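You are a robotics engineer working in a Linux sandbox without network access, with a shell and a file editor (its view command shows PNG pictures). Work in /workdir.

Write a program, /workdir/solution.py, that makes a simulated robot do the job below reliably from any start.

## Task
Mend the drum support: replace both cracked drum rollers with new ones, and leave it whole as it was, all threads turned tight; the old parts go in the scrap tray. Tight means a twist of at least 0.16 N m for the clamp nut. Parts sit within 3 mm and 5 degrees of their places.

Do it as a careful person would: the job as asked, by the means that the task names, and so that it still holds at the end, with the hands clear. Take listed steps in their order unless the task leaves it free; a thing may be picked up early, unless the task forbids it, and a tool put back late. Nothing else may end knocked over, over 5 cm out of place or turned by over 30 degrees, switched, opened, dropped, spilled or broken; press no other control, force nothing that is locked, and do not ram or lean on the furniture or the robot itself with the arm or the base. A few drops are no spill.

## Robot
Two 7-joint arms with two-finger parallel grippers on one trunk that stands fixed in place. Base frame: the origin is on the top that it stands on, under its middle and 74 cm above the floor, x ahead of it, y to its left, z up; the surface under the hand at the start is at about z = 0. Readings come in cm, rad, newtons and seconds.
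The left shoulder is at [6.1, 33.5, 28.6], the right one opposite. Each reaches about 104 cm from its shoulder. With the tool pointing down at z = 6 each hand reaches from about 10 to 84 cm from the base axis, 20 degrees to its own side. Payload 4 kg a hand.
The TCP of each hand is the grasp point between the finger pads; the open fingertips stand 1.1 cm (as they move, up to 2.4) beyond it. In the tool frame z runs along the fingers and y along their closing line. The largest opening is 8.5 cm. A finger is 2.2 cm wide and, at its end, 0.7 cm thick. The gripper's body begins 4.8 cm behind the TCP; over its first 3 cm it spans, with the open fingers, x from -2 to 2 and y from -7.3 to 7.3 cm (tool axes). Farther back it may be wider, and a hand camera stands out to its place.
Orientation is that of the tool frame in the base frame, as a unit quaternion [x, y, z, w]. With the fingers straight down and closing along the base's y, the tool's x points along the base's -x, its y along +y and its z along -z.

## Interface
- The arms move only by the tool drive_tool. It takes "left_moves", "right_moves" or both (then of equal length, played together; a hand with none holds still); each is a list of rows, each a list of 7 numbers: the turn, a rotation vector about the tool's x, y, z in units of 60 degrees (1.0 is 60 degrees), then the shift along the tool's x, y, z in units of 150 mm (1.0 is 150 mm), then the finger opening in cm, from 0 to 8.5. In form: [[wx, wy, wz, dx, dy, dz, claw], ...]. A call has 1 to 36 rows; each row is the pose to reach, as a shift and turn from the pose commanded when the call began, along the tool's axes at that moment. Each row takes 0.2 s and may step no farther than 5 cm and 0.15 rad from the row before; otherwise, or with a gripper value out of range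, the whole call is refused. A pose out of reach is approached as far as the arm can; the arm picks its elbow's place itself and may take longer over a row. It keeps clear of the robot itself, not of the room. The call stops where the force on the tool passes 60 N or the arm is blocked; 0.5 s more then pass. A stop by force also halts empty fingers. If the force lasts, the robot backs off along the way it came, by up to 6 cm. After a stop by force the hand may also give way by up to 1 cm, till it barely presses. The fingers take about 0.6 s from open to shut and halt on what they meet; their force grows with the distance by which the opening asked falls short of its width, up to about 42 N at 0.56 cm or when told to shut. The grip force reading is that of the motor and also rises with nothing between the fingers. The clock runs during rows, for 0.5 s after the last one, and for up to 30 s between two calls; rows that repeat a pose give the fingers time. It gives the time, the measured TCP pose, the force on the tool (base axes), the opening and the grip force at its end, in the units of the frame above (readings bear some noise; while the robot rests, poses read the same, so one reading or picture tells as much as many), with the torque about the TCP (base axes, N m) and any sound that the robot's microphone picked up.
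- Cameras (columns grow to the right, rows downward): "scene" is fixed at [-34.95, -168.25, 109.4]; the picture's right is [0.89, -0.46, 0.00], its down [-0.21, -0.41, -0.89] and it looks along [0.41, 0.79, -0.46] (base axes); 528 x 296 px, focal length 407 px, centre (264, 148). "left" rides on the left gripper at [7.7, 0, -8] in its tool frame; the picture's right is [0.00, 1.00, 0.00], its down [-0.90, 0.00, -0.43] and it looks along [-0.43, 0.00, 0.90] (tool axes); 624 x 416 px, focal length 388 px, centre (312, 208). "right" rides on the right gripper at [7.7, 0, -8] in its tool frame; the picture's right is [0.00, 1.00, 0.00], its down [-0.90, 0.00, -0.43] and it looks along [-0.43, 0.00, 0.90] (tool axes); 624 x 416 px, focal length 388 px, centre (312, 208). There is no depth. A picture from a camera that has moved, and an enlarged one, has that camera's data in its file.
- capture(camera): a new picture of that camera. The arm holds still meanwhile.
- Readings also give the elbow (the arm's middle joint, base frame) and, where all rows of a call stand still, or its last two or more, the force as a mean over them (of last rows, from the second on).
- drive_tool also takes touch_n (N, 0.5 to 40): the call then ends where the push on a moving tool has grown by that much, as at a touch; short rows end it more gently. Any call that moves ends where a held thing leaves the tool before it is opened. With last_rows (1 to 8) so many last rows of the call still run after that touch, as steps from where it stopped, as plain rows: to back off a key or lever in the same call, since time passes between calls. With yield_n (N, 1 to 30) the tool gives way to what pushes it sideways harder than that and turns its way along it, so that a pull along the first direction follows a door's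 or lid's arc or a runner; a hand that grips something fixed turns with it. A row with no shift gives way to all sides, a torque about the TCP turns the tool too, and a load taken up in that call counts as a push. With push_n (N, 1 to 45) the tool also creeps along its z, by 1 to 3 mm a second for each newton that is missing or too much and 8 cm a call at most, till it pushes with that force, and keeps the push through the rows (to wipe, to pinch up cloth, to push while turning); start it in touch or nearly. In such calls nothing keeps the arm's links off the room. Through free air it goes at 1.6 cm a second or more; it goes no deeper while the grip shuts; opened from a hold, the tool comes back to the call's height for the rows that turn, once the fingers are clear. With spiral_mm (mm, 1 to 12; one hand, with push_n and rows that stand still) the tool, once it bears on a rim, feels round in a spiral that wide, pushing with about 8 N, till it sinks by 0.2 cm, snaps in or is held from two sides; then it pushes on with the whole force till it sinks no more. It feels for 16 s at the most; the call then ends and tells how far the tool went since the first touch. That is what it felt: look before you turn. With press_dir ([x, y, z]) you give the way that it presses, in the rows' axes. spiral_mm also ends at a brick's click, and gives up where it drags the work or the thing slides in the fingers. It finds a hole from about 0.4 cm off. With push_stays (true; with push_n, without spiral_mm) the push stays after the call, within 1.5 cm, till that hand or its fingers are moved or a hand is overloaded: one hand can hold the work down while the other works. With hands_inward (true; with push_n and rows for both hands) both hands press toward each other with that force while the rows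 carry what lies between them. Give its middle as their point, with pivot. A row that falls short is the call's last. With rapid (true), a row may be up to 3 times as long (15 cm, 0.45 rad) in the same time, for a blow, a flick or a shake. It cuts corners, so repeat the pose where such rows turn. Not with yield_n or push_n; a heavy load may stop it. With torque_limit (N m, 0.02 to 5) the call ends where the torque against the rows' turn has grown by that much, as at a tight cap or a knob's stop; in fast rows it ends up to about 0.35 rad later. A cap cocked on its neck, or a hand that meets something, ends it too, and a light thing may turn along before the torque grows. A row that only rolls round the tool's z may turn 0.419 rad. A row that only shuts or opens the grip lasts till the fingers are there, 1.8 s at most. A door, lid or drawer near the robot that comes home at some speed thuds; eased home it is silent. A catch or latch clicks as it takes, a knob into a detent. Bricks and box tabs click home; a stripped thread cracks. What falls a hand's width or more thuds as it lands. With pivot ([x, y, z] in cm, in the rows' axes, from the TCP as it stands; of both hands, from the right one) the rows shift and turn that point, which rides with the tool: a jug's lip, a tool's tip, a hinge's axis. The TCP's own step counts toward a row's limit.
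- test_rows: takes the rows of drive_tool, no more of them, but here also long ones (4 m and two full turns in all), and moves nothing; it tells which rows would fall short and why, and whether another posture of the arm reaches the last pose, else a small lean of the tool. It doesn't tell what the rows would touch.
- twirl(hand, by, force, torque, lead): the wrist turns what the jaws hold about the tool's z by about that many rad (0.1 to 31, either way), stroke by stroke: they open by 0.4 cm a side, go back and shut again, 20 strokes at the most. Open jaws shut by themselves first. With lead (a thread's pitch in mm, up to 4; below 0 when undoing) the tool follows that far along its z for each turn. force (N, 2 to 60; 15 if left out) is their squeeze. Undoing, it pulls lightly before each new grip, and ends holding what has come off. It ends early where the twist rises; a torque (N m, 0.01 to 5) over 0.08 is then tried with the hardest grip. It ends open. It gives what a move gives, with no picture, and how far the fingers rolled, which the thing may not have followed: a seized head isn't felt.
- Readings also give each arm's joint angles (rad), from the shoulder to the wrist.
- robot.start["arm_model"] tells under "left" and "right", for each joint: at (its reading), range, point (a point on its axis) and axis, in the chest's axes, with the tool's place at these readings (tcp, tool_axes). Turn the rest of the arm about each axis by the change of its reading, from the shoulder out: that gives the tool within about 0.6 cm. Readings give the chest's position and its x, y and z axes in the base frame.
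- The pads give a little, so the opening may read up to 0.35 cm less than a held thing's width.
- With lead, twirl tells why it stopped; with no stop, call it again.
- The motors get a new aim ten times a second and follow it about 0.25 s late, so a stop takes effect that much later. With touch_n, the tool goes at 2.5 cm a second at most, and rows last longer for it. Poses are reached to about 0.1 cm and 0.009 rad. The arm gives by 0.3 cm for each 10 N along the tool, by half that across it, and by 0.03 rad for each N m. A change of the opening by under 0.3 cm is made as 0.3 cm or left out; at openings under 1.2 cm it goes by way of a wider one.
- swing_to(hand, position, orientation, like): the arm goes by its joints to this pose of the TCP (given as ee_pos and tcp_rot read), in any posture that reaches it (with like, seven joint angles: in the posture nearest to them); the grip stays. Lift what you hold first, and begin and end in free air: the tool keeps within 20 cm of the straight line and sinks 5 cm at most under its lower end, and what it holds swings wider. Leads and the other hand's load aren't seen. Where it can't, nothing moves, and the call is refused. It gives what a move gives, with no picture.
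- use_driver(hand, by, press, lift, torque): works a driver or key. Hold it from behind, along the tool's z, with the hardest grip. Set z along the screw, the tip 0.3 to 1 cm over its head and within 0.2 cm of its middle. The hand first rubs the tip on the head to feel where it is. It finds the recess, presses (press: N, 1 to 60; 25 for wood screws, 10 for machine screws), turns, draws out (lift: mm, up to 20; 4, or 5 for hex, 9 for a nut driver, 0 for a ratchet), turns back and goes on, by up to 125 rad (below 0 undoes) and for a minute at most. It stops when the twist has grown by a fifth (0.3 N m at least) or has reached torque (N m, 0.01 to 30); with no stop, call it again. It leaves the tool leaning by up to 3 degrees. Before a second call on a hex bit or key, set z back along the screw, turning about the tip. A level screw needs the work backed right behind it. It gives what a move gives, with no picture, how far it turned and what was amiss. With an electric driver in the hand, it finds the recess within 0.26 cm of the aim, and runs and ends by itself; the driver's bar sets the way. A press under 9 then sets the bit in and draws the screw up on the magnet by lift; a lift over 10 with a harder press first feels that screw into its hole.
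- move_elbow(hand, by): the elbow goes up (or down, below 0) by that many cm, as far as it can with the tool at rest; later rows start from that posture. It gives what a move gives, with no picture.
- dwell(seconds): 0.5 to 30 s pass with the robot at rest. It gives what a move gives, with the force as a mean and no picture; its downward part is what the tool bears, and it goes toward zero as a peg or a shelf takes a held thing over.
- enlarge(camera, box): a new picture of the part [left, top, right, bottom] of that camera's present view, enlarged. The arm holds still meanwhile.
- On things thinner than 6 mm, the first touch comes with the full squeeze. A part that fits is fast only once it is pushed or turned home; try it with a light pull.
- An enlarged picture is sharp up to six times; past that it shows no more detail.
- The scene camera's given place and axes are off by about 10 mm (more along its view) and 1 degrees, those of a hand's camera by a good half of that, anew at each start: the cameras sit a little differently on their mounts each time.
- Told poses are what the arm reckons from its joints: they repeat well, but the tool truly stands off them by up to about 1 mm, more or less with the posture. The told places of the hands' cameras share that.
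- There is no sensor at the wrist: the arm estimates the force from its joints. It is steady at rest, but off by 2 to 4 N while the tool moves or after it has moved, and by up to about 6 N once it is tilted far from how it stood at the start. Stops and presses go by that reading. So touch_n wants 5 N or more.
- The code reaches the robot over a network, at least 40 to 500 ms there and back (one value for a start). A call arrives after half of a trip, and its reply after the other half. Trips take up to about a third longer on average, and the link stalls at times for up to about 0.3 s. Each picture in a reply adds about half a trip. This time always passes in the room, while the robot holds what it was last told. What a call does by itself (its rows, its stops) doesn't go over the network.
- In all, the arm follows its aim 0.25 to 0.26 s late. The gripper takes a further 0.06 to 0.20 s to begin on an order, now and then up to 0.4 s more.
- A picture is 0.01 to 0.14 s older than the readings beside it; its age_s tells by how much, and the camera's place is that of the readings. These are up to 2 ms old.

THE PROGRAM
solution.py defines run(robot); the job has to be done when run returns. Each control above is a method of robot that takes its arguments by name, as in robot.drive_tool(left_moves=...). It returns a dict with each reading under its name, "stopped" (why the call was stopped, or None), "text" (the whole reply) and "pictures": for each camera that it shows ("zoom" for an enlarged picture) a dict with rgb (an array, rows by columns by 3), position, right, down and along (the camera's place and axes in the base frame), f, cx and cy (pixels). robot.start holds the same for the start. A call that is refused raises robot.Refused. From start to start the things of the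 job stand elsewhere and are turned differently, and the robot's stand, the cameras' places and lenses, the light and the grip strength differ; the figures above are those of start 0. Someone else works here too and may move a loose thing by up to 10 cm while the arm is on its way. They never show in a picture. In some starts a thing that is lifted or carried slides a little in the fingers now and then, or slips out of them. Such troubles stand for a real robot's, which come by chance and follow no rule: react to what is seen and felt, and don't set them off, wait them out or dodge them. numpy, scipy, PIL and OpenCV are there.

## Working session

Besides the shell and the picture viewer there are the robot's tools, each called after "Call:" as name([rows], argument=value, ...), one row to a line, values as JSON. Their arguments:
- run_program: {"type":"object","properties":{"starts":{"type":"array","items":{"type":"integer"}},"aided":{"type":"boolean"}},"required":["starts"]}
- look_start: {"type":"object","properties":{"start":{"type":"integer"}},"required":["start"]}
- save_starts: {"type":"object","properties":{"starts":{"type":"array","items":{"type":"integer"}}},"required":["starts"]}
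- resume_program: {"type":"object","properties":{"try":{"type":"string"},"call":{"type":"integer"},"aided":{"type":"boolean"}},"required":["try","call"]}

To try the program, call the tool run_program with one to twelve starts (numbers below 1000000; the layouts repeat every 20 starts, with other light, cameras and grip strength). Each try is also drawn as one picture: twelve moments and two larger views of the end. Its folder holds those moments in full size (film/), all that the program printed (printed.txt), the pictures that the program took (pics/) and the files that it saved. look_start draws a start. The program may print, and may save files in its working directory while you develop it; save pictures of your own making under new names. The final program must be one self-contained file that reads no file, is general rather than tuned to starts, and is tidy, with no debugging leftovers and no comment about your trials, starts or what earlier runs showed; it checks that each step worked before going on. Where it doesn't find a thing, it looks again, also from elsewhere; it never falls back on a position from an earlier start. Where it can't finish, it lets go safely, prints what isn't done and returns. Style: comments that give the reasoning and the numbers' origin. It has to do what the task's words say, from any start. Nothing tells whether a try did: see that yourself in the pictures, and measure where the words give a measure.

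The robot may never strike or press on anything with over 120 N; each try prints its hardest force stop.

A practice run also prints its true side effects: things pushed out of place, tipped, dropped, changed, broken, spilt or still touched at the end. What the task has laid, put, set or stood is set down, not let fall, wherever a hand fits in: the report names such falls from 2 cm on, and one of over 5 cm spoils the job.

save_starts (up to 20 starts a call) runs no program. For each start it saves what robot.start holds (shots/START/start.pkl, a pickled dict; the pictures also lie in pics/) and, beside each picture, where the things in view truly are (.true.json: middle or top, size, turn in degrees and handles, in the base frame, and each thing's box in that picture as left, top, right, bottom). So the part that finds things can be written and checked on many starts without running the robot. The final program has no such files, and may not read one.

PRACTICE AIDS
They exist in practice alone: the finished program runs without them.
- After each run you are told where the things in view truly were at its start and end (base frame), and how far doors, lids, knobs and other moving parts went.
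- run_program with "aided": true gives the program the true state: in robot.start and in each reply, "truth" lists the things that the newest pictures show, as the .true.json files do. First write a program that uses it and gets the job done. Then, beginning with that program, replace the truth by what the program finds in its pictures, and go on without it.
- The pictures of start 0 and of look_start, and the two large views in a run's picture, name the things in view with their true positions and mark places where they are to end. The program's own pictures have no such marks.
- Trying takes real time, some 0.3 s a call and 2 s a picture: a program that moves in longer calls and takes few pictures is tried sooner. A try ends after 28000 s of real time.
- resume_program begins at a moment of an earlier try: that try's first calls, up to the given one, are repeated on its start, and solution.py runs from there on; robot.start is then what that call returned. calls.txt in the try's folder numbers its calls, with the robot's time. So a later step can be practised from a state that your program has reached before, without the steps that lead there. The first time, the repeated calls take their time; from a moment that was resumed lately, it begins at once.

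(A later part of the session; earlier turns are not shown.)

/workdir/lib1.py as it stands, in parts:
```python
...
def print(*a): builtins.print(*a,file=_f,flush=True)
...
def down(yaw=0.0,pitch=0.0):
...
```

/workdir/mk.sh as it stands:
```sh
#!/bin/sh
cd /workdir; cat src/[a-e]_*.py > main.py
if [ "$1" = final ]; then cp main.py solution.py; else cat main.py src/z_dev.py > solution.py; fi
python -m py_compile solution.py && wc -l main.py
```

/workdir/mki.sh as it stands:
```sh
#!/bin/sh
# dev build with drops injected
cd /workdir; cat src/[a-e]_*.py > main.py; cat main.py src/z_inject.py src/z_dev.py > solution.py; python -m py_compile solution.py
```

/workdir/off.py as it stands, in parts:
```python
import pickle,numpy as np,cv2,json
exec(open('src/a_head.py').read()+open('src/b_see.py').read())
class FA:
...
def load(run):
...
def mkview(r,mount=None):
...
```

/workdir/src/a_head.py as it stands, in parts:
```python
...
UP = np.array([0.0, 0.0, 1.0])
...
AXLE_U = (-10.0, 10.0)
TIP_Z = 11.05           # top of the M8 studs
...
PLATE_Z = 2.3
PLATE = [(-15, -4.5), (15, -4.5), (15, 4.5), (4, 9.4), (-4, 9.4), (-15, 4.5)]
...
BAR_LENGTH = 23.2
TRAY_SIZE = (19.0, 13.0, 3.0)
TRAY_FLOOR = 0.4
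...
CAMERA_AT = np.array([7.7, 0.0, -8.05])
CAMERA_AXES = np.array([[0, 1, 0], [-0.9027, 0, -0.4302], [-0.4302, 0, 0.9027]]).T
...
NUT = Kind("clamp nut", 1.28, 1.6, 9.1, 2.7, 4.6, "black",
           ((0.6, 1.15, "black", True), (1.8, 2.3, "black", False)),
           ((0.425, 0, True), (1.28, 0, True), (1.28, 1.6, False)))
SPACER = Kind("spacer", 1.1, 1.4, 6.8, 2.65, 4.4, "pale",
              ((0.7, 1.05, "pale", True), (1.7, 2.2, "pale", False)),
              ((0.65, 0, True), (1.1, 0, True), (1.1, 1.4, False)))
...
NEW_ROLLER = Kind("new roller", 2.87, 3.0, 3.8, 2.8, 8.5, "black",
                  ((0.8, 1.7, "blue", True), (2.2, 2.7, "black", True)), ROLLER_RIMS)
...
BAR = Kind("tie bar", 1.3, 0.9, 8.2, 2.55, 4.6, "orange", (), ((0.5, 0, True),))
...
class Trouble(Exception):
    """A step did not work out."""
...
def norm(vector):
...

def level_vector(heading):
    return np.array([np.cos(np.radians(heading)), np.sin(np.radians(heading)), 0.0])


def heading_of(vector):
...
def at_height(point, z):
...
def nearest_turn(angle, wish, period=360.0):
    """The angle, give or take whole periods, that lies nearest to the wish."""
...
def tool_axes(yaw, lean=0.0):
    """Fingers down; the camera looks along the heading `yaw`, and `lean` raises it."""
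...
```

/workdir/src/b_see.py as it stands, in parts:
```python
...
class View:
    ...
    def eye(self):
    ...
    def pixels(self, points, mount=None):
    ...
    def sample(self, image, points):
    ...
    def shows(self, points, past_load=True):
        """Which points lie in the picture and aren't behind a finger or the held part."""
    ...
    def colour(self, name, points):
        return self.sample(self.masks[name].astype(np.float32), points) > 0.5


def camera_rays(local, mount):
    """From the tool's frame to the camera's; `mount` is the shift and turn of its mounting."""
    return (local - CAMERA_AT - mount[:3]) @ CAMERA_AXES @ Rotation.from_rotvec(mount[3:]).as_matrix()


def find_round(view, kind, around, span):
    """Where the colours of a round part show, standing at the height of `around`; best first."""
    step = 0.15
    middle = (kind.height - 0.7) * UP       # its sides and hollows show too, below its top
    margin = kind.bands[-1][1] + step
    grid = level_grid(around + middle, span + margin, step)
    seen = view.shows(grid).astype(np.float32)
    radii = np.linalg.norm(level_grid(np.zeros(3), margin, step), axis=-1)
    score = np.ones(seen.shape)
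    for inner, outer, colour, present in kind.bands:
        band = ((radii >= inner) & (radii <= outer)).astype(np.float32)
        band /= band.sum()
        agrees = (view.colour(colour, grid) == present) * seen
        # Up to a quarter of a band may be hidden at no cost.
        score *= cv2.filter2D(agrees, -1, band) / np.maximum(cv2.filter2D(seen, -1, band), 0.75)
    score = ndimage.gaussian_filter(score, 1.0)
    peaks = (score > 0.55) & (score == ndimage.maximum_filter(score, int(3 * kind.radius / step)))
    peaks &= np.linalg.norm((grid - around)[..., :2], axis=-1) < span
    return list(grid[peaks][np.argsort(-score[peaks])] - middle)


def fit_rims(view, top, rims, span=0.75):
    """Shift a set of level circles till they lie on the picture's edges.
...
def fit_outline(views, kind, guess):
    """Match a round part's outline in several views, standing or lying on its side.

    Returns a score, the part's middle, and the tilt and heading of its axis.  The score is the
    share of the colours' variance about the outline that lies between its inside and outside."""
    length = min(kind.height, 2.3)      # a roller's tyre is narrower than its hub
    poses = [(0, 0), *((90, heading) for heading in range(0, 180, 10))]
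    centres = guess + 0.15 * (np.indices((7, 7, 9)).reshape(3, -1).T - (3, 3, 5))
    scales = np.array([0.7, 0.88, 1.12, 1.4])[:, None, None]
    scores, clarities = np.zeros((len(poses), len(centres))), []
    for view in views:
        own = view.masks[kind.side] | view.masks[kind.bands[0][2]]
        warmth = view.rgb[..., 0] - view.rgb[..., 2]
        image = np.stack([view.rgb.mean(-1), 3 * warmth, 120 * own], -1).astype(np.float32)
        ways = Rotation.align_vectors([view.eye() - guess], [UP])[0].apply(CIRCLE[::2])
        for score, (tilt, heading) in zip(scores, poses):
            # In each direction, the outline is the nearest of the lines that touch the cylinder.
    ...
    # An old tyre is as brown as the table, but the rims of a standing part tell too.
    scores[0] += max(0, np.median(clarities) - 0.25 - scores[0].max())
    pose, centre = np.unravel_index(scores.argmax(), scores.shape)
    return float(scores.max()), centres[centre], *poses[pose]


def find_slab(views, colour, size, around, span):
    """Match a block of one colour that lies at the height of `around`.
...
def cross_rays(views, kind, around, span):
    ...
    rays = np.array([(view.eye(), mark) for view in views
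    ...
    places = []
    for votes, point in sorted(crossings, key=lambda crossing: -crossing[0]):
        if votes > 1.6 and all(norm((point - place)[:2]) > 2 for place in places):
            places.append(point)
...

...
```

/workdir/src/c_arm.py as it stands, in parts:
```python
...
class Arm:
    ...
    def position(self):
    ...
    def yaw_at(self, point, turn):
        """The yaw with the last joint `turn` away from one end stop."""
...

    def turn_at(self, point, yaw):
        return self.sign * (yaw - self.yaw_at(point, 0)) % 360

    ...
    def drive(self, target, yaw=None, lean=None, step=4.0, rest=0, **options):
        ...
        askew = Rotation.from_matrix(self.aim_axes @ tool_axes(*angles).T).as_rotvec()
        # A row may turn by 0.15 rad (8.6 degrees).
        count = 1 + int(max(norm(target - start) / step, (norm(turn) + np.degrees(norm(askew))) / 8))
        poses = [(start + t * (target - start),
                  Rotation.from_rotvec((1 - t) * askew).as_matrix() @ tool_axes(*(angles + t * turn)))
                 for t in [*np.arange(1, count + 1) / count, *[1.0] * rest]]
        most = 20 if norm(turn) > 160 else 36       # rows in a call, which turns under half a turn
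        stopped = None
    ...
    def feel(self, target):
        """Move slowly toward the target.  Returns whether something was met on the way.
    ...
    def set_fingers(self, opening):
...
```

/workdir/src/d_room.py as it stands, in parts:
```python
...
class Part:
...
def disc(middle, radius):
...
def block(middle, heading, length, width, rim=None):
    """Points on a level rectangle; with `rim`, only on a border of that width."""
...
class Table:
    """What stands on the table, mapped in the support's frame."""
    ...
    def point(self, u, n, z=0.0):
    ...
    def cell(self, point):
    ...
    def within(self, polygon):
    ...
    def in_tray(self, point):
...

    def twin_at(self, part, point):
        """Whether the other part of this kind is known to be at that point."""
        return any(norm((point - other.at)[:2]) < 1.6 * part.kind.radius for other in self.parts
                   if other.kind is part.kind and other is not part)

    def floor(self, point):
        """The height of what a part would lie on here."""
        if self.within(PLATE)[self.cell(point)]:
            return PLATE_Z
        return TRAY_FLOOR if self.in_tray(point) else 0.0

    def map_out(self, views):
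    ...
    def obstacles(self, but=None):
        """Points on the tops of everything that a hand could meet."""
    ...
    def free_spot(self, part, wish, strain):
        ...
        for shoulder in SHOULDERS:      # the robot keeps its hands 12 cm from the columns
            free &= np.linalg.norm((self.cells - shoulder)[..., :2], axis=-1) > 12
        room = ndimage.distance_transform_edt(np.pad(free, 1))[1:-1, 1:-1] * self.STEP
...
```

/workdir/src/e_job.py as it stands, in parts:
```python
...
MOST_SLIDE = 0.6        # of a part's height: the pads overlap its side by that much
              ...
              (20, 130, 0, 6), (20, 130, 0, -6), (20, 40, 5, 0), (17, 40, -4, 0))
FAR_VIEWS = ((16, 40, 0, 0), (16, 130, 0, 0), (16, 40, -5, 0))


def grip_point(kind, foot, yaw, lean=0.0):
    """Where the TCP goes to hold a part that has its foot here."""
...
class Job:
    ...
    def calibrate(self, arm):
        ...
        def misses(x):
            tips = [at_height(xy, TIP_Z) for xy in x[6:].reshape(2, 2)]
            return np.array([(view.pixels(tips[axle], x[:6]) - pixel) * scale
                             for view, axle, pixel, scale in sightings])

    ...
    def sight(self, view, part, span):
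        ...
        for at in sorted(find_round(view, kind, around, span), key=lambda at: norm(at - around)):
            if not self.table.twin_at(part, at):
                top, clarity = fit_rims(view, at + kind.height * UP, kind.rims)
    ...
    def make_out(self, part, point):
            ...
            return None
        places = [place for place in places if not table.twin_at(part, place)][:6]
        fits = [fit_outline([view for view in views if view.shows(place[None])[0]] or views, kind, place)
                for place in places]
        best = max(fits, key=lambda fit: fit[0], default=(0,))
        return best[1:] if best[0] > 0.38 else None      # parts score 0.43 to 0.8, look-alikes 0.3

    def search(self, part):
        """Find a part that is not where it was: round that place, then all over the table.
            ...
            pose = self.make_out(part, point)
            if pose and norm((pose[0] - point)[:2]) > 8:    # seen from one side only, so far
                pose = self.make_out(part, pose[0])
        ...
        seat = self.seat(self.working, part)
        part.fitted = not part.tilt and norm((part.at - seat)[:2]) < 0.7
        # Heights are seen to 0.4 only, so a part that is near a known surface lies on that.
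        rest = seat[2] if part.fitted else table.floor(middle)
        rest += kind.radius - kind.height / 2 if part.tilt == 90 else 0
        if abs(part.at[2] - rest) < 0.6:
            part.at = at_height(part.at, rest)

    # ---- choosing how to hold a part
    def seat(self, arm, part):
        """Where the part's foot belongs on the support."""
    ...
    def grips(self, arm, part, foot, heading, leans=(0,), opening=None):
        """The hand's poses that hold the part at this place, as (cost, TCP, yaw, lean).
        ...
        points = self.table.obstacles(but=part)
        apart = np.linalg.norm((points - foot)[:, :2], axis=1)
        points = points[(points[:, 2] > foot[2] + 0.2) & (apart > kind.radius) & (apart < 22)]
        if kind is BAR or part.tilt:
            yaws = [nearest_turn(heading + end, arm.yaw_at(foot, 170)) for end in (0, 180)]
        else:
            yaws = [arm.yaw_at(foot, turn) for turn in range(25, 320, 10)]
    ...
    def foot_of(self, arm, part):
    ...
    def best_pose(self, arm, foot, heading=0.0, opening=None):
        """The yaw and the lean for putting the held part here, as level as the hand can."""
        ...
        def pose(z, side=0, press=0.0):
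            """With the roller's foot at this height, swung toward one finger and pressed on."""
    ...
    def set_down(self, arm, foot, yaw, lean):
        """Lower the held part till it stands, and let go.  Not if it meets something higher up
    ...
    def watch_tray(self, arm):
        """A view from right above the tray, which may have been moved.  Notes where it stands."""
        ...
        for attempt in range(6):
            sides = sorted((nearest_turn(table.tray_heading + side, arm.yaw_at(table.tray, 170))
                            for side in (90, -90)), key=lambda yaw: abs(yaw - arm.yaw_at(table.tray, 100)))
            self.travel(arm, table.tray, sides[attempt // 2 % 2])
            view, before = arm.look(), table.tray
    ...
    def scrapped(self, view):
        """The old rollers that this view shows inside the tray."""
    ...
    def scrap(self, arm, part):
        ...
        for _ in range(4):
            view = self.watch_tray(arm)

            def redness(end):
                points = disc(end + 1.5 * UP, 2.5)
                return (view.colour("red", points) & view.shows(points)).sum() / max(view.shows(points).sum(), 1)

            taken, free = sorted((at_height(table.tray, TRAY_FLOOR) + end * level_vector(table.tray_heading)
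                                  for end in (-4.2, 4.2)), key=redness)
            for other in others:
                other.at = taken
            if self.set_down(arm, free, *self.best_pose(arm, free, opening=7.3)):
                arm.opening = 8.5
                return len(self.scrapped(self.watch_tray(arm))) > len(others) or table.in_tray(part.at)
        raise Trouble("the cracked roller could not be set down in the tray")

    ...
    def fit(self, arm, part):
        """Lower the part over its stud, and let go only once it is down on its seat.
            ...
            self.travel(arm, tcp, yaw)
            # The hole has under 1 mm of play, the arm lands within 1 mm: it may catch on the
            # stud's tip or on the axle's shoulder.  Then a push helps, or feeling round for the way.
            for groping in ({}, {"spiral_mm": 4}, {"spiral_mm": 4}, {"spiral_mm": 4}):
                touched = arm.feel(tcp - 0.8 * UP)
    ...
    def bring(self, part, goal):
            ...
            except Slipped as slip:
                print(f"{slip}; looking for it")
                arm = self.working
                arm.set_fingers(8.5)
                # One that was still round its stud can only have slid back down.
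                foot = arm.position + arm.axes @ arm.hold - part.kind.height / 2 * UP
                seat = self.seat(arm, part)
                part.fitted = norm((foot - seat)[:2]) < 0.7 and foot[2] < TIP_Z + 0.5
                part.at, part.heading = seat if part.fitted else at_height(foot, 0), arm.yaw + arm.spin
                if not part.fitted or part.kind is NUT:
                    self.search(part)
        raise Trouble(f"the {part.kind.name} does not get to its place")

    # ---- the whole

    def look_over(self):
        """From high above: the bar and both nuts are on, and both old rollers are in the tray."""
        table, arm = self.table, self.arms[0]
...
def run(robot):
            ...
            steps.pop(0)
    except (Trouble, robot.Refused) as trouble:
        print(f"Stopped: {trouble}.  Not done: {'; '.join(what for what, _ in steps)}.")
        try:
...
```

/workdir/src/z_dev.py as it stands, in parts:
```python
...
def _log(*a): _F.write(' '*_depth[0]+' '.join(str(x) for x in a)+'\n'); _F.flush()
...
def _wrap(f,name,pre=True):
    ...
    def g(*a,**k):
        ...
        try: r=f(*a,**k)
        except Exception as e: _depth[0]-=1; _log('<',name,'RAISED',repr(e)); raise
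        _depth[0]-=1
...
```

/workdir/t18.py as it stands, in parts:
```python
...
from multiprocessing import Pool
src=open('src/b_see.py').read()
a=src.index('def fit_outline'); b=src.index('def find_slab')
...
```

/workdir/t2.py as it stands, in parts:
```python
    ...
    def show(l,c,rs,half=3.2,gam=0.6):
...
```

```bash
cd /workdir; cat > t19.py <<'EOF'
import pickle,numpy as np
res=pickle.load(open('fo2.pkl','rb'))
for r,o in res:
    if r[1]=='spacer' and r[3] and r[7]['tilt']==90:
        print(r[0],r[8],r[7]['centre'],r[7].get('yaw'),*[(k,round(v[0],2),v[2],v[3],round(float(np.linalg.norm((v[1]-r[7]['centre'])[:2])),2)) for k,v in o.items() if k in('base','wood','satw')])
EOF
python t19.py; grep -h "fit_outline.*cracked" runs/0*/log.txt | sort -t'(' -k3 | cut -c1-200 | awk -F'-> ' '{print $2}' | sort -r | head -12; grep -l "fit_outline.*cracked" runs/0*/log.txt
```

```text
023_start29 [32, 33, 34, 35, 36, 37] [38.7, -31.3, 1.0] -173.0 ('base', 0.55, 90, 90, 0.15) ('wood', 0.6, 90, 100, 0.15) ('satw', 0.61, 90, 100, 0.15)
023_start29 [45, 46, 47, 48, 49, 50] [33.7, 15.5, 1.0] 84.0 ('base', 0.64, 90, 170, 0.15) ('wood', 0.68, 90, 170, 0.15) ('satw', 0.69, 90, 170, 0.15)
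024_start24 [58, 59, 60, 61, 62, 63] [41.3, -30.4, 1.0] -37.0 ('base', 0.62, 90, 50, 0.09) ('wood', 0.66, 90, 50, 0.09) ('satw', 0.67, 90, 60, 0.16)
024_start24 [64, 65, 66, 67, 68, 69] [36.5, -36.4, 1.0] 0.0 ('base', 0.51, 90, 90, 0.16) ('wood', 0.57, 90, 90, 0.17) ('satw', 0.6, 90, 90, 0.16)
024_start24 [70, 71, 72, 73, 74, 75] [26.8, -36.5, 1.0] -179.0 ('base', 0.51, 90, 90, 0.02) ('wood', 0.57, 90, 90, 0.02) ('satw', 0.6, 90, 90, 0.02)
024_start24 [76, 77, 78, 79, 80, 81] [26.8, -36.5, 1.0] -179.0 ('base', 0.55, 90, 90, 0.07) ('wood', 0.61, 90, 90, 0.07) ('satw', 0.63, 90, 90, 0.07)
024_start45 [69, 70, 71, 72, 73, 74] [42.1, 32.5, 1.0] -123.0 ('base', 0.54, 90, 140, 0.1) ('wood', 0.62, 90, 140, 0.1) ('satw', 0.66, 90, 150, 0.1)
042_start33 [66, 67, 68, 69, 70, 71] [51.9, 19.4, 1.0] -154.0 ('base', 0.52, 90, 120, 0.09) ('wood', 0.59, 90, 120, 0.09) ('satw', 0.66, 90, 120, 0.09)
042_start52 [69, 70, 71, 72, 73, 74] [43.2, -25.5, 1.0] 4.0 ('base', 0.52, 90, 100, 0.09) ('wood', 0.59, 90, 100, 0.09) ('satw', 0.63, 90, 100, 0.09)
042_start59 [64, 65, 66, 67, 68, 69] [42.4, -23.5, 1.0] -167.0 ('base', 0.37, 90, 100, 0.11) ('wood', 0.43, 90, 100, 0.11) ('satw', 0.54, 90, 110, 0.25)
042_start59 [70, 71, 73, 74, 75] [42.4, -23.5, 1.0] -167.0 ('base', 0.38, 90, 110, 0.2) ('wood', 0.42, 90, 110, 0.2) ('satw', 0.45, 90, 110, 0.23)
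042_start59 [76, 77, 78, 79, 80, 81] [42.4, -23.5, 1.0] -167.0 ('base', 0.35, 90, 100, 0.18) ('wood', 0.42, 90, 110, 0.18) ('satw', 0.54, 90, 110, 0.18)
042_start59 [82, 83, 84, 85, 86, 87] [42.4, -23.5, 1.0] -167.0 ('base', 0.35, 90, 110, 0.15) ('wood', 0.39, 90, 110, 0.15) ('satw', 0.51, 90, 110, 0.15)
042_start59 [112, 113, 115, 116, 117] [42.4, -23.5, 1.0] -167.0 ('base', 0.4, 90, 110, 0.19) ('wood', 0.45, 90, 110, 0.19) ('satw', 0.47, 90, 110, 0.21)
042_start59 [118, 119, 120, 121, 122, 123] [42.4, -23.5, 1.0] -167.0 ('base', 0.36, 90, 100, 0.12) ('wood', 0.42, 90, 100, 0.12) ('satw', 0.53, 90, 100, 0.12)
042_start59 [124, 125, 126, 127, 128, 129] [42.4, -23.5, 1.0] -167.0 ('base', 0.36, 90, 110, 0.06) ('wood', 0.39, 90, 110, 0.06) ('satw', 0.5, 90, 110, 0.06)
```

```bash
cd /workdir; python - <<'EOF'
import pickle,numpy as np
res=pickle.load(open('fo2.pkl','rb'))
for r,o in res:
    if r[1]=='spacer' and r[3] and r[7]['tilt']!=90:
        print(r[0],r[7]['centre'],*[(k,round(v[0],2),v[2],round(float(v[1][2]),1)) for k,v in o.items() if k in('base','satw')])
EOF
```

```text
024_start23 [55.0, -15.0, 7.5] ('base', 0.72, 0, 8.0) ('satw', 0.72, 0, 7.8)
024_start23 [55.0, 5.0, 7.5] ('base', 0.68, 0, 7.9) ('satw', 0.68, 0, 7.8)
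024_start30 [28.3, 14.2, 7.5] ('base', 0.73, 0, 7.8) ('satw', 0.73, 0, 7.8)
024_start30 [11.8, 3.6, 0.7] ('base', 0.76, 0, 1.4) ('satw', 0.76, 90, 1.4)
024_start30 [11.8, 3.6, 0.7] ('base', 0.77, 0, 1.1) ('satw', 0.77, 0, 1.1)
024_start40 [55.0, -10.0, 7.5] ('base', 0.67, 0, 7.9) ('satw', 0.67, 0, 7.8)
024_start40 [55.0, -10.0, 7.5] ('base', 0.67, 0, 7.8) ('satw', 0.67, 0, 7.6)
024_start40 [55.0, 10.1, 7.5] ('base', 0.69, 0, 7.7) ('satw', 0.69, 0, 7.5)
024_start40 [47.6, 23.6, 0.7] ('base', 0.7, 0, 0.9) ('satw', 0.74, 0, 1.1)
024_start45 [54.9, 15.0, 7.5] ('base', 0.77, 0, 7.8) ('satw', 0.77, 0, 7.6)
024_start45 [35.1, -22.6, 0.7] ('base', 0.81, 0, 1.1) ('satw', 0.81, 0, 1.2)
024_start45 [32.3, 13.4, 0.7] ('base', 0.8, 0, 1.0) ('satw', 0.84, 0, 1.0)
024_start48 [55.0, 15.0, 7.5] ('base', 0.67, 0, 7.8) ('satw', 0.67, 0, 7.8)
042_start39 [60.0, -10.0, 7.5] ('base', 0.77, 0, 8.0) ('satw', 0.77, 0, 7.8)
042_start39 [60.0, -10.0, 7.5] ('base', 0.78, 0, 7.8) ('satw', 0.78, 0, 7.8)
042_start47 [21.9, 10.1, 0.7] ('base', 0.73, 0, 1.6) ('satw', 0.81, 0, 1.8)
042_start47 [21.6, 10.0, 0.7] ('base', 0.73, 0, 1.6) ('satw', 0.81, 0, 1.6)
042_start47 [26.4, 2.6, 0.7] ('base', 0.75, 0, 1.8) ('satw', 0.82, 0, 1.8)
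042_start47 [26.4, 2.6, 0.7] ('base', 0.75, 0, 1.6) ('satw', 0.82, 0, 1.6)
042_start47 [26.6, 2.4, 0.7] ('base', 0.76, 0, 1.6) ('satw', 0.83, 0, 1.6)
042_start47 [26.9, 2.0, 0.7] ('base', 0.77, 0, 1.8) ('satw', 0.84, 0, 1.8)
042_start47 [27.0, 1.9, 0.7] ('base', 0.75, 0, 1.8) ('satw', 0.82, 0, 1.8)
042_start47 [27.0, 2.0, 0.7] ('base', 0.77, 0, 1.8) ('satw', 0.84, 0, 1.8)
042_start59 [60.0, 10.0, 7.5] ('base', 0.79, 0, 7.7) ('satw', 0.79, 0, 7.7)
042_start59 [60.0, 10.0, 7.5] ('base', 0.78, 0, 7.8) ('satw', 0.78, 0, 7.6)
```

```bash
cd /workdir; python - <<'EOF'
import re
def sub(f,old,new):
    s=open(f).read(); assert s.count(old)==1,(f,old,s.count(old)); open(f,'w').write(s.replace(old,new))
sub('src/b_see.py','''        warmth = view.rgb[..., 0] - view.rgb[..., 2]
        image = np.stack([view.rgb.mean(-1), 3 * warmth, 120 * own], -1).astype(np.float32)
''','''        light = view.rgb.mean(-1)
        warmth = (view.rgb[..., 0] - view.rgb[..., 2]) / (light + 20)       # the same in the shade
        # The weights give each cue a step of about 100 between a part and the table.
        image = np.stack([light, 400 * warmth, 120 * own, 120 * view.masks["wood"]], -1)
        image = image.astype(np.float32)
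''')
sub('src/b_see.py','''    scores[0] += max(0, np.median(clarities) - 0.25 - scores[0].max())
''','''    scores[0] += max(0, np.median(clarities) - 0.25 - scores[0].max())
    scores[1:] *= 0.95      # seen from one side only, the poses come close; most parts land flat
''')
sub('src/d_room.py','''    def twin_at(self, part, point):
        """Whether the other part of this kind is known to be at that point."""
        return any(norm((point - other.at)[:2]) < 1.6 * part.kind.radius for other in self.parts
                   if other.kind is part.kind and other is not part)

    def floor(self, point):
        """The height of what a part would lie on here."""
        if self.within(PLATE)[self.cell(point)]:
            return PLATE_Z
        return TRAY_FLOOR if self.in_tray(point) else 0.0
''','''    def taken(self, part, point):
        """Whether that point is known to hold the part's twin, or another loose part."""
        return any(norm((point - other.at)[:2]) < 1.6 * min(part.kind.radius, other.kind.radius)
                   for other in self.parts
                   if other is not part and (other.kind is part.kind or not other.fitted))

    def floor(self, part, middle):
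        """The height of what the part would lie on, with its middle here."""
        points = self.obstacles(but=part)
        under = (np.linalg.norm((points - middle)[:, :2], axis=1) < 0.4) & (points[:, 2] < middle[2])
        return points[under, 2].max(initial=TRAY_FLOOR if self.in_tray(middle) else 0.0)
''')
sub('src/e_job.py','''            if not self.table.twin_at(part, at):''','''            if not self.table.taken(part, at):''')
sub('src/e_job.py','''        places = [place for place in places if not table.twin_at(part, place)][:6]
        fits = [fit_outline([view for view in views if view.shows(place[None])[0]] or views, kind, place)
                for place in places]
        best = max(fits, key=lambda fit: fit[0], default=(0,))
        return best[1:] if best[0] > 0.38 else None      # parts score 0.43 to 0.8, look-alikes 0.3
''','''        best, best_margin = None, 0.0
        for place in [place for place in places if not table.taken(part, place)][:6]:
            showing = [view for view in views if view.shows(place[None])[0]]
            score, *pose = fit_outline(showing or views, kind, place)
            # Parts score 0.43 or more and look-alikes 0.36, but a stud is as pale as a spacer.
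            at_stud = any(norm((pose[0] - stud)[:2]) < 1.5 for stud in self.working.studs)
            margin = score - (0.55 if at_stud and kind is SPACER else 0.385)
            if margin > best_margin:
                best, best_margin = pose, margin
        return best
''')
sub('src/e_job.py','''        part.fitted = not part.tilt and norm((part.at - seat)[:2]) < 0.7
        # Heights are seen to 0.4 only, so a part that is near a known surface lies on that.
        rest = seat[2] if part.fitted else table.floor(middle)
        rest += kind.radius - kind.height / 2 if part.tilt == 90 else 0
        if abs(part.at[2] - rest) < 0.6:
            part.at = at_height(part.at, rest)
''','''        part.fitted = norm((part.at - seat)[:2]) < 0.7 and not (kind is BAR and part.tilt)
        if part.fitted:     # round its stud it can only be upright, whatever its outline suggests
            rest, part.tilt = seat[2], 0.0
        else:
            rest = table.floor(part, middle) + (kind.radius - kind.height / 2) * (part.tilt == 90)
        # Heights are seen to 0.4 only, and the spacer's bright top makes it look up to 1 cm higher.
        # So a part that is that near to a known surface lies on it.
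        if abs(part.at[2] - rest) < (1.4 if kind is SPACER else 0.6):
            part.at = at_height(part.at, rest)
''')
EOF
grep -n "twin_at\|\.floor(" src/*.py; cat src/y_state.py
```

```text
src/e_job.py:267:            rest = table.floor(part, middle) + (kind.radius - kind.height / 2) * (part.tilt == 90)

# ======================= development only: rebuild a job from a run's log
def _restore(robot, run, call):
    import re, glob, pickle
    d = glob.glob(f'/workdir/runs/{run}')[0]
    L = open(d + '/log.txt').read().split('\n'); P = pickle.load(open(d + '/log.pkl', 'rb'))
    job = Job(robot)
    for l in L:
        m = re.match(r'\s*CAL (\w+) (\[.*?\]) (\[\[.*?\]\]) table (\S+)', l)
        if m:
            arm = job.arms[m.group(1) == 'left']
            arm.mount, arm.studs, arm.table = np.array(eval(m.group(2))), np.array(eval(m.group(3))), float(m.group(4))
            arm.wood = [v for v in P['views'] if v['side'] == arm.side][-1]['wood']
            arm.adopt_pose(); arm.opening = min(arm.width, 8.5)
    t = job.table = Table(job.arms[1].studs); t.bare, t.leaflet = P['map']
    m = re.search(r'SURVEY new roller0@(\[.*?\]) new roller1@(\[.*?\]) tray (\[.*?\]) (\S+)', '\n'.join(L))
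    t.tray, t.tray_heading = np.array(eval(m.group(3))), float(m.group(4))
    t.parts = [Part(k, a, t.point(u, 0, k.seat), True) for k in (NUT, SPACER, OLD_ROLLER) for a, u in enumerate(AXLE_U)]
    t.parts.append(Part(BAR, None, t.point(0, 0, BAR.seat), True, heading_of(t.u)))
    t.parts += [Part(NEW_ROLLER, a, np.array(eval(m.group(a + 1))), False) for a in (0, 1)]
    cur = None; done = 0
    for l in L:
        m = re.match(r'\s*#(\d+)', l)
        if m and int(m.group(1)) > call: break
        m = re.match(r'> bring  ([a-z ]+?)(\d|None)@', l)
        if m: cur = next(p for p in t.parts if p.kind.name == m.group(1) and p.axle == eval(m.group(2))); done += 1
        m = re.search(r'= set_down  \w+ (\[.*?\]) (\S+).*-> True', l)
        if m: cur.at, cur.heading, cur.fitted = np.array(eval(m.group(1))), float(m.group(2)), False
    job.working = min(job.arms, key=lambda a: a.position[2])
    return job, done
```

```bash
cd /workdir; ./mk.sh; awk 'length>100{print FILENAME":"FNR": "length": "$0}' src/[a-e]_*.py; python - <<'EOF'
import ast,re,collections
s=open('main.py').read(); t=ast.parse(s)
names=collections.Counter(re.findall(r'[A-Za-z_]\w*',s))
defs=set()
for n in ast.walk(t):
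    if isinstance(n,(ast.FunctionDef,ast.ClassDef)): defs.add(n.name)
    if isinstance(n,ast.Name) and isinstance(n.ctx,ast.Store): defs.add(n.id)
    if isinstance(n,ast.Attribute) and isinstance(n.ctx,ast.Store): defs.add(n.attr)
    if isinstance(n,ast.alias): defs.add(n.asname or n.name)
print([d for d in defs if names[d]<2])
for f in ast.walk(t):
    if isinstance(f,ast.FunctionDef):
        st={n.id for n in ast.walk(f) if isinstance(n,ast.Name) and isinstance(n.ctx,ast.Store)}|{a.arg for a in f.args.args}
        ld={n.id for n in ast.walk(f) if isinstance(n,ast.Name) and isinstance(n.ctx,ast.Load)}
        u=st-ld-{'_','self'}
        if u: print(f.name,u)
EOF
```

```text
1395 main.py
src/b_see.py:78: 102:     return (local - CAMERA_AT - mount[:3]) @ CAMERA_AXES @ Rotation.from_rotvec(mount[3:]).as_matrix()
src/b_see.py:205: 103:         marks += [points[along < along.min() + 0.8].mean(0), points[along > along.max() - 0.8].mean(0)]
src/c_arm.py:74: 103:         half = np.array([BAR_LENGTH / 2 if kind is BAR else kind.radius, kind.radius, kind.height / 2])
src/c_arm.py:95: 101:         count = 1 + int(max(norm(target - start) / step, (norm(turn) + np.degrees(norm(askew))) / 8))
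src/c_arm.py:97: 102:                   Rotation.from_rotvec((1 - t) * askew).as_matrix() @ tool_axes(*(angles + t * turn)))
src/c_arm.py:112: 104:         self.reply = self.robot.drive_tool(**{self.side + "_moves": np.array(rows).tolist()}, **options)
src/d_room.py:66: 101:         return all(abs((point - self.tray) @ level_vector(self.tray_heading + turn)) < size / 2 - 1.5
src/d_room.py:78: 101:         under = (np.linalg.norm((points - middle)[:, :2], axis=1) < 0.4) & (points[:, 2] < middle[2])
src/d_room.py:94: 102:                 hull = cv2.fillConvexPoly(np.zeros(paper.shape, np.uint8), cv2.convexHull(outline), 1)
src/d_room.py:106: 105:                   block(at_height(self.tray, TRAY_SIZE[2]), self.tray_heading, *TRAY_SIZE[:2], rim=0.45),
src/e_job.py:21: 101:     """The lean that brings the part level, if it is gripped in this pose.  Either face may be up."""
src/e_job.py:139: 104:                 tcp = at_height(stud, z) + ahead * level_vector(yaw) + sideways * level_vector(yaw + 90)
src/e_job.py:146: 105:                     sightings.append((view, axle, view.pixels(tip), norm(tip - view.eye()) / view.focal))
src/e_job.py:174: 104:             table.tray, table.tray_heading, share = find_slab(views, "red", TRAY_SIZE, table.origin, 55)
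src/e_job.py:191: 104:         seen = [at for view in views for at in find_round(view, NEW_ROLLER, at_height(view.tcp, 0), 50)]
src/e_job.py:209: 102:             holes = [fit_rims(view, middle + u * level_vector(heading) + BAR.height * UP, BAR.rims)[0]
src/e_job.py:212: 102:                 middle, heading = np.mean(holes, 0) - BAR.height * UP, heading_of(holes[1] - holes[0])
src/e_job.py:232: 101:                 if abs(norm(b - a) - BAR_LENGTH) < 1.5 and (b - a) @ level_vector(part.heading) >= 0:
src/e_job.py:251: 111:         others = [table.point(u, n) for u, n in ((0, -18), (-27, -12), (27, -12), (0, 3), (32, 10), (-30, 10))]
src/e_job.py:323: 103:             for cost, tcp, yaw, lean in self.grips(arm, part, self.foot_of(arm, part), heading, leans):
src/e_job.py:355: 106:                 sides = (nearest_turn(part.heading + side, arm.yaw_at(before, 170)) for side in (90, -90))
src/e_job.py:417: 101:             axes = tool_axes(arm.yaw) @ Rotation.from_euler("x", -7 * side, degrees=True).as_matrix()
src/e_job.py:466: 102:         stands = arm.feel(tcp - 0.8 * UP) and arm.position[2] < tcp[2] + max(0.9, MOST_SLIDE * height)
src/e_job.py:498: 107:                             for side in (90, -90)), key=lambda yaw: abs(yaw - arm.yaw_at(table.tray, 100)))
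src/e_job.py:524: 113:                 return (view.colour("red", points) & view.shows(points)).sum() / max(view.shows(points).sum(), 1)
src/e_job.py:526: 108:             taken, free = sorted((at_height(table.tray, TRAY_FLOOR) + end * level_vector(table.tray_heading)
src/e_job.py:532: 103:                 return len(self.scrapped(self.watch_tray(arm))) > len(others) or table.in_tray(part.at)
src/e_job.py:566: 101:             # stud's tip or on the axle's shoulder.  Then a push helps, or feeling round for the way.
src/e_job.py:627: 103:                 part.at, part.heading = seat if part.fitted else at_height(foot, 0), arm.yaw + arm.spin
['run']
fit_outline {'score'}
```

```bash
cd /workdir; cp -r src src_042b; python - <<'EOF'
def sub(f,old,new):
    f='src/'+f
    s=open(f).read(); assert s.count(old)==1,(f,old,s.count(old)); open(f,'w').write(s.replace(old,new))
B,C,D,E='b_see.py','c_arm.py','d_room.py','e_job.py'
sub(B,'''    return (local - CAMERA_AT - mount[:3]) @ CAMERA_AXES @ Rotation.from_rotvec(mount[3:]).as_matrix()
''','''    axes = CAMERA_AXES @ Rotation.from_rotvec(mount[3:]).as_matrix()
    return (local - CAMERA_AT - mount[:3]) @ axes
''')
sub(B,'''        marks += [points[along < along.min() + 0.8].mean(0), points[along > along.max() - 0.8].mean(0)]
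''','''        marks += [points[abs(along - end) < 0.8].mean(0) for end in (along.min(), along.max())]
''')
sub(C,'''        half = np.array([BAR_LENGTH / 2 if kind is BAR else kind.radius, kind.radius, kind.height / 2])
''','''        length = BAR_LENGTH if kind is BAR else 2 * kind.radius
        half = np.array([length / 2, kind.radius, kind.height / 2])
''')
sub(C,'''        # A row may turn by 0.15 rad (8.6 degrees).
        count = 1 + int(max(norm(target - start) / step, (norm(turn) + np.degrees(norm(askew))) / 8))
        poses = [(start + t * (target - start),
                  Rotation.from_rotvec((1 - t) * askew).as_matrix() @ tool_axes(*(angles + t * turn)))
                 for t in [*np.arange(1, count + 1) / count, *[1.0] * rest]]
''','''        sweep = norm(turn) + np.degrees(norm(askew))        # a row may turn by 8.6 degrees
        count = 1 + int(max(norm(target - start) / step, sweep / 8))
        poses = []
        for t in [*np.arange(1, count + 1) / count, *[1.0] * rest]:
            still_askew = Rotation.from_rotvec((1 - t) * askew).as_matrix()
            poses.append((start + t * (target - start),
                          still_askew @ tool_axes(*(angles + t * turn))))
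''')
sub(C,'''        self.reply = self.robot.drive_tool(**{self.side + "_moves": np.array(rows).tolist()}, **options)
''','''        moves = {self.side + "_moves": np.array(rows).tolist()}
        self.reply = self.robot.drive_tool(**moves, **options)
''')
sub(D,'''        return all(abs((point - self.tray) @ level_vector(self.tray_heading + turn)) < size / 2 - 1.5
                   for turn, size in zip((0, 90), TRAY_SIZE))
''','''        offset = point - self.tray
        return all(abs(offset @ level_vector(self.tray_heading + turn)) < size / 2 - 1.5
                   for turn, size in zip((0, 90), TRAY_SIZE))
''')
sub(D,'''        under = (np.linalg.norm((points - middle)[:, :2], axis=1) < 0.4) & (points[:, 2] < middle[2])
''','''        under = (level_distance(points, middle) < 0.4) & (points[:, 2] < middle[2])
''')
sub(D,'''                hull = cv2.fillConvexPoly(np.zeros(paper.shape, np.uint8), cv2.convexHull(outline), 1)
''','''                hull = np.zeros(paper.shape, np.uint8)
                cv2.fillConvexPoly(hull, cv2.convexHull(outline), 1)
''')
sub(D,'''                  block(at_height(self.tray, TRAY_SIZE[2]), self.tray_heading, *TRAY_SIZE[:2], rim=0.45),
''','''                  block(at_height(self.tray, TRAY_SIZE[2]), self.tray_heading, *TRAY_SIZE[:2],
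                        rim=0.45),
''')
sub('a_head.py','''def level_vector(heading):''','''def level_distance(a, b):
    """As seen from above; of single points or arrays of them."""
    return np.linalg.norm((a - b)[..., :2], axis=-1)


def level_vector(heading):''')
sub(B,'''np.linalg.norm((grid - around)[..., :2], axis=-1) < span''','''level_distance(grid, around) < span''')
sub(B,'''norm((point - place)[:2]) > 2''','''level_distance(point, place) > 2''')
sub(D,'''norm((point - other.at)[:2]) <''','''level_distance(point, other.at) <''')
sub(D,'''np.linalg.norm((self.cells - shoulder)[..., :2], axis=-1) > 12''','''level_distance(self.cells, shoulder) > 12''')
sub(E,'''norm((pose[0] - stud)[:2]) < 1.5''','''level_distance(pose[0], stud) < 1.5''')
sub(E,'''norm((pose[0] - point)[:2]) > 8:    #''','''level_distance(pose[0], point) > 8:     #''')
sub(E,'''norm((part.at - seat)[:2]) < 0.7''','''level_distance(part.at, seat) < 0.7''')
sub(E,'''np.linalg.norm((points - foot)[:, :2], axis=1)''','''level_distance(points, foot)''')
sub(E,'''    """The lean that brings the part level, if it is gripped in this pose.  Either face may be up."""''','''    """The lean that brings the part level, with either face up, if it is gripped in this pose."""''')
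sub(E,'''                tcp = at_height(stud, z) + ahead * level_vector(yaw) + sideways * level_vector(yaw + 90)
''','''                shift = ahead * level_vector(yaw) + sideways * level_vector(yaw + 90)
                tcp = at_height(stud, z) + shift
''')
sub(E,'''                    sightings.append((view, axle, view.pixels(tip), norm(tip - view.eye()) / view.focal))
''','''                    pixel_size = norm(tip - view.eye()) / view.focal
                    sightings.append((view, axle, view.pixels(tip), pixel_size))
''')
sub(E,'''            return np.array([(view.pixels(tips[axle], x[:6]) - pixel) * scale
                             for view, axle, pixel, scale in sightings])''','''            return np.array([(view.pixels(tips[axle], x[:6]) - pixel) * pixel_size
                             for view, axle, pixel, pixel_size in sightings])''')
sub(E,'''            table.tray, table.tray_heading, share = find_slab(views, "red", TRAY_SIZE, table.origin, 55)
''','''            table.tray, table.tray_heading, share = find_slab(
                views, "red", TRAY_SIZE, table.origin, 55)
''')
sub(E,'''        seen = [at for view in views for at in find_round(view, NEW_ROLLER, at_height(view.tcp, 0), 50)]
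''','''        seen = [at for view in views
                for at in find_round(view, NEW_ROLLER, at_height(view.tcp, 0), 50)]
''')
sub(E,'''            holes = [fit_rims(view, middle + u * level_vector(heading) + BAR.height * UP, BAR.rims)[0]
                     for u in AXLE_U]
            if abs(norm(holes[1] - holes[0]) - np.ptp(AXLE_U)) < 0.3:
                middle, heading = np.mean(holes, 0) - BAR.height * UP, heading_of(holes[1] - holes[0])
''','''            top = middle + BAR.height * UP
            a, b = (fit_rims(view, top + u * level_vector(heading), BAR.rims)[0] for u in AXLE_U)
            if abs(norm(b - a) - np.ptp(AXLE_U)) < 0.3:     # its holes tell the place more finely
                middle, heading = (a + b) / 2 - BAR.height * UP, heading_of(b - a)
''')
sub(E,'''                if abs(norm(b - a) - BAR_LENGTH) < 1.5 and (b - a) @ level_vector(part.heading) >= 0:
                    dip = np.degrees(np.arcsin((a - b)[2] / norm(a - b)))
                    return (a + b) / 2, dip if abs(dip) > 4 else 0.0, heading_of(b - a)
''','''                span = b - a
                if abs(norm(span) - BAR_LENGTH) < 1.5 and span @ level_vector(part.heading) >= 0:
                    dip = -np.degrees(np.arcsin(span[2] / norm(span)))
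                    return (a + b) / 2, dip if abs(dip) > 4 else 0.0, heading_of(span)
''')
sub(E,'''        others = [table.point(u, n) for u, n in ((0, -18), (-27, -12), (27, -12), (0, 3), (32, 10), (-30, 10))]
        for point in (part.at, *others):
''','''        for point in (part.at, *(table.point(*place) for place in SEARCH_PLACES)):
''')
sub(E,'''FAR_VIEWS = ((16, 40, 0, 0), (16, 130, 0, 0), (16, 40, -5, 0))
''','''FAR_VIEWS = ((16, 40, 0, 0), (16, 130, 0, 0), (16, 40, -5, 0))
# A search covers 25 cm round each of these (u, n): together, the table within the arms' reach.
SEARCH_PLACES = ((0, -18), (-27, -12), (27, -12), (0, 3), (32, 10), (-30, 10))
''')
sub(E,'''            for cost, tcp, yaw, lean in self.grips(arm, part, self.foot_of(arm, part), heading, leans):
''','''            foot = self.foot_of(arm, part)
            for cost, tcp, yaw, lean in self.grips(arm, part, foot, heading, leans):
''')
sub(E,'''                sides = (nearest_turn(part.heading + side, arm.yaw_at(before, 170)) for side in (90, -90))
''','''                sides = arm.yaws_along(before, part.heading + 90)
''')
sub(E,'''            yaws = [nearest_turn(heading + end, arm.yaw_at(foot, 170)) for end in (0, 180)]
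''','''            yaws = arm.yaws_along(foot, heading)
''')
sub(E,'''            sides = sorted((nearest_turn(table.tray_heading + side, arm.yaw_at(table.tray, 170))
                            for side in (90, -90)), key=lambda yaw: abs(yaw - arm.yaw_at(table.tray, 100)))
''','''            sides = sorted(arm.yaws_along(table.tray, table.tray_heading + 90),
                           key=lambda yaw: abs(yaw - arm.yaw_at(table.tray, 100)))
''')
sub(C,'''    def turn_at(self, point, yaw):
''','''    def yaws_along(self, point, heading):
        """The two yaws along this line, as near as can be to the middle of the joint's range."""
        return [nearest_turn(heading + end, self.yaw_at(point, 170)) for end in (0, 180)]

    def turn_at(self, point, yaw):
''')
sub(E,'''            axes = tool_axes(arm.yaw) @ Rotation.from_euler("x", -7 * side, degrees=True).as_matrix()
''','''            swing = Rotation.from_euler("x", -7 * side, degrees=True).as_matrix()
            axes = tool_axes(arm.yaw) @ swing
''')
sub(E,'''        stands = arm.feel(tcp - 0.8 * UP) and arm.position[2] < tcp[2] + max(0.9, MOST_SLIDE * height)
''','''        highest = tcp[2] + max(0.9, MOST_SLIDE * height)
        stands = arm.feel(tcp - 0.8 * UP) and arm.position[2] < highest
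''')
sub(E,'''            view = self.watch_tray(arm)

            def redness(end):
                points = disc(end + 1.5 * UP, 2.5)
                return (view.colour("red", points) & view.shows(points)).sum() / max(view.shows(points).sum(), 1)

            taken, free = sorted((at_height(table.tray, TRAY_FLOOR) + end * level_vector(table.tray_heading)
                                  for end in (-4.2, 4.2)), key=redness)
            for other in others:
                other.at = taken
            if self.set_down(arm, free, *self.best_pose(arm, free, opening=7.3)):
                arm.opening = 8.5
                return len(self.scrapped(self.watch_tray(arm))) > len(others) or table.in_tray(part.at)
''','''            view = self.watch_tray(arm)
            middle, along = at_height(table.tray, TRAY_FLOOR), level_vector(table.tray_heading)
            taken, free = sorted((middle - 4.2 * along, middle + 4.2 * along),
                                 key=lambda end: view.share("red", disc(end + 1.5 * UP, 2.5)))
            for other in others:
                other.at = taken
            if self.set_down(arm, free, *self.best_pose(arm, free, opening=7.3)):
                arm.opening = 8.5
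                count = len(self.scrapped(self.watch_tray(arm)))
                return count > len(others) or table.in_tray(part.at)
''')
sub(B,'''        return self.sample(self.masks[name].astype(np.float32), points) > 0.5
''','''        return self.sample(self.masks[name].astype(np.float32), points) > 0.5

    def share(self, name, points):
        """The share of this colour among those of the points that show."""
        seen = self.shows(points)
        return (self.colour(name, points) & seen).sum() / max(seen.sum(), 1)
''')
sub(E,'''            # The hole has under 1 mm of play, the arm lands within 1 mm: it may catch on the
            # stud's tip or on the axle's shoulder.  Then a push helps, or feeling round for the way.
''','''            # The hole has under 1 mm of play, the arm lands within 1 mm: it may catch on the
            # stud's tip or on the axle's shoulder.  Then a push helps, or feeling round.
''')
sub(E,'''                print(f"{slip}; looking for it")
                arm = self.working
                arm.set_fingers(8.5)
                # One that was still round its stud can only have slid back down.
                foot = arm.position + arm.axes @ arm.hold - part.kind.height / 2 * UP
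                seat = self.seat(arm, part)
                part.fitted = norm((foot - seat)[:2]) < 0.7 and foot[2] < TIP_Z + 0.5
                part.at, part.heading = seat if part.fitted else at_height(foot, 0), arm.yaw + arm.spin
                if not part.fitted or part.kind is NUT:
                    self.search(part)
        raise Trouble(f"the {part.kind.name} does not get to its place")
''','''                print(f"{slip}; looking for it")
                self.trace_fall(self.working, part)
        raise Trouble(f"the {part.kind.name} does not get to its place")

    def trace_fall(self, arm, part):
        """Note where a part has got to that left the fingers.  One that was still round its
        stud can only have slid back down, but a nut may stop anywhere on its thread."""
        arm.set_fingers(8.5)
        foot = arm.position + arm.axes @ arm.hold - part.kind.height / 2 * UP
        seat = self.seat(arm, part)
        part.fitted = level_distance(foot, seat) < 0.7 and foot[2] < TIP_Z + 0.5
        part.at = seat if part.fitted else at_height(foot, 0)
        part.heading = arm.yaw + arm.spin
        if not part.fitted or part.kind is NUT:
            self.search(part)
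''')
EOF
./mk.sh; awk 'length>100{print FILENAME":"FNR": "length": "$0}' src/[a-e]_*.py; grep -n "\[:2\])" src/[a-e]*.py
```

```text
1427 main.py
src/e_job.py:609:        return -ray[2] * ((seen - top)[:2] @ ray[:2]) / (ray[:2] @ ray[:2])
```

```bash
cd /workdir; python - <<'EOF'
def sub(f,old,new):
    f='src/'+f
    s=open(f).read(); assert s.count(old)==1,(f,old,s.count(old)); open(f,'w').write(s.replace(old,new))
sub('e_job.py','''    except (Trouble, robot.Refused) as trouble:
        print(f"Stopped''','''    except Exception as trouble:        # whatever it was, no part is to stay in a hand
        print(f"Stopped''')
EOF
grep -q "_tb.format_exc" src/z_dev.py; python - <<'EOF'
s=open('/workdir/src/z_dev.py').read()
s=s.replace("except Exception as e: _depth[0]-=1; _log('<',name,'RAISED',repr(e)); raise","except Exception as e: _depth[0]-=1; _log('<',name,'RAISED',repr(e),'' if isinstance(e,Trouble) else _tb.format_exc()); raise")
open('/workdir/src/z_dev.py','w').write(s)
EOF
./mki.sh; cat > t20.py <<'EOF'
# offline smoke test of the reworked search on logged views
import re,sys
from off import *
exec(open('src/c_arm.py').read()+open('src/d_room.py').read()+open('src/e_job.py').read())
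def test(run,kind,axle,idx,point):
    d=load(run); L=open(f'runs/{run}/log.txt').read()
    m=re.findall(r'CAL (\w+) (\[.*?\]) (\[\[.*?\]\]) table',L)[-1]; studs=np.array(eval(m[2]))
    job=Job.__new__(Job); t=job.table=Table(studs); t.bare,t.leaflet=d['map']
    m=re.search(r'SURVEY new roller0@(\[.*?\]) new roller1@(\[.*?\]) tray (\[.*?\]) (\S+)',L)
    t.tray,t.tray_heading=np.array(eval(m.group(3))),float(m.group(4))
    p=Part(kind,axle,np.array(point,float),False); t.parts=[p]
    job.working=type('A',(),{'studs':studs})()
    vs=[mkview(d['views'][i]) for i in idx]; job.look_round=lambda *a,**k:vs
    job.search(p); print(run,p.at.round(2),p.fitted,p.tilt,p.heading)
test('042_start47',SPACER,1,range(65,71),(21.55,10.35,0))
test('042_start59',SPACER,0,range(64,70),(43.09,-26.51,0))
EOF
python t20.py
```

```text
042_start47 [21.99 10.19  0.  ] False 0 0
042_start59 [ 42.14 -23.43   0.4 ] False 90 110
```

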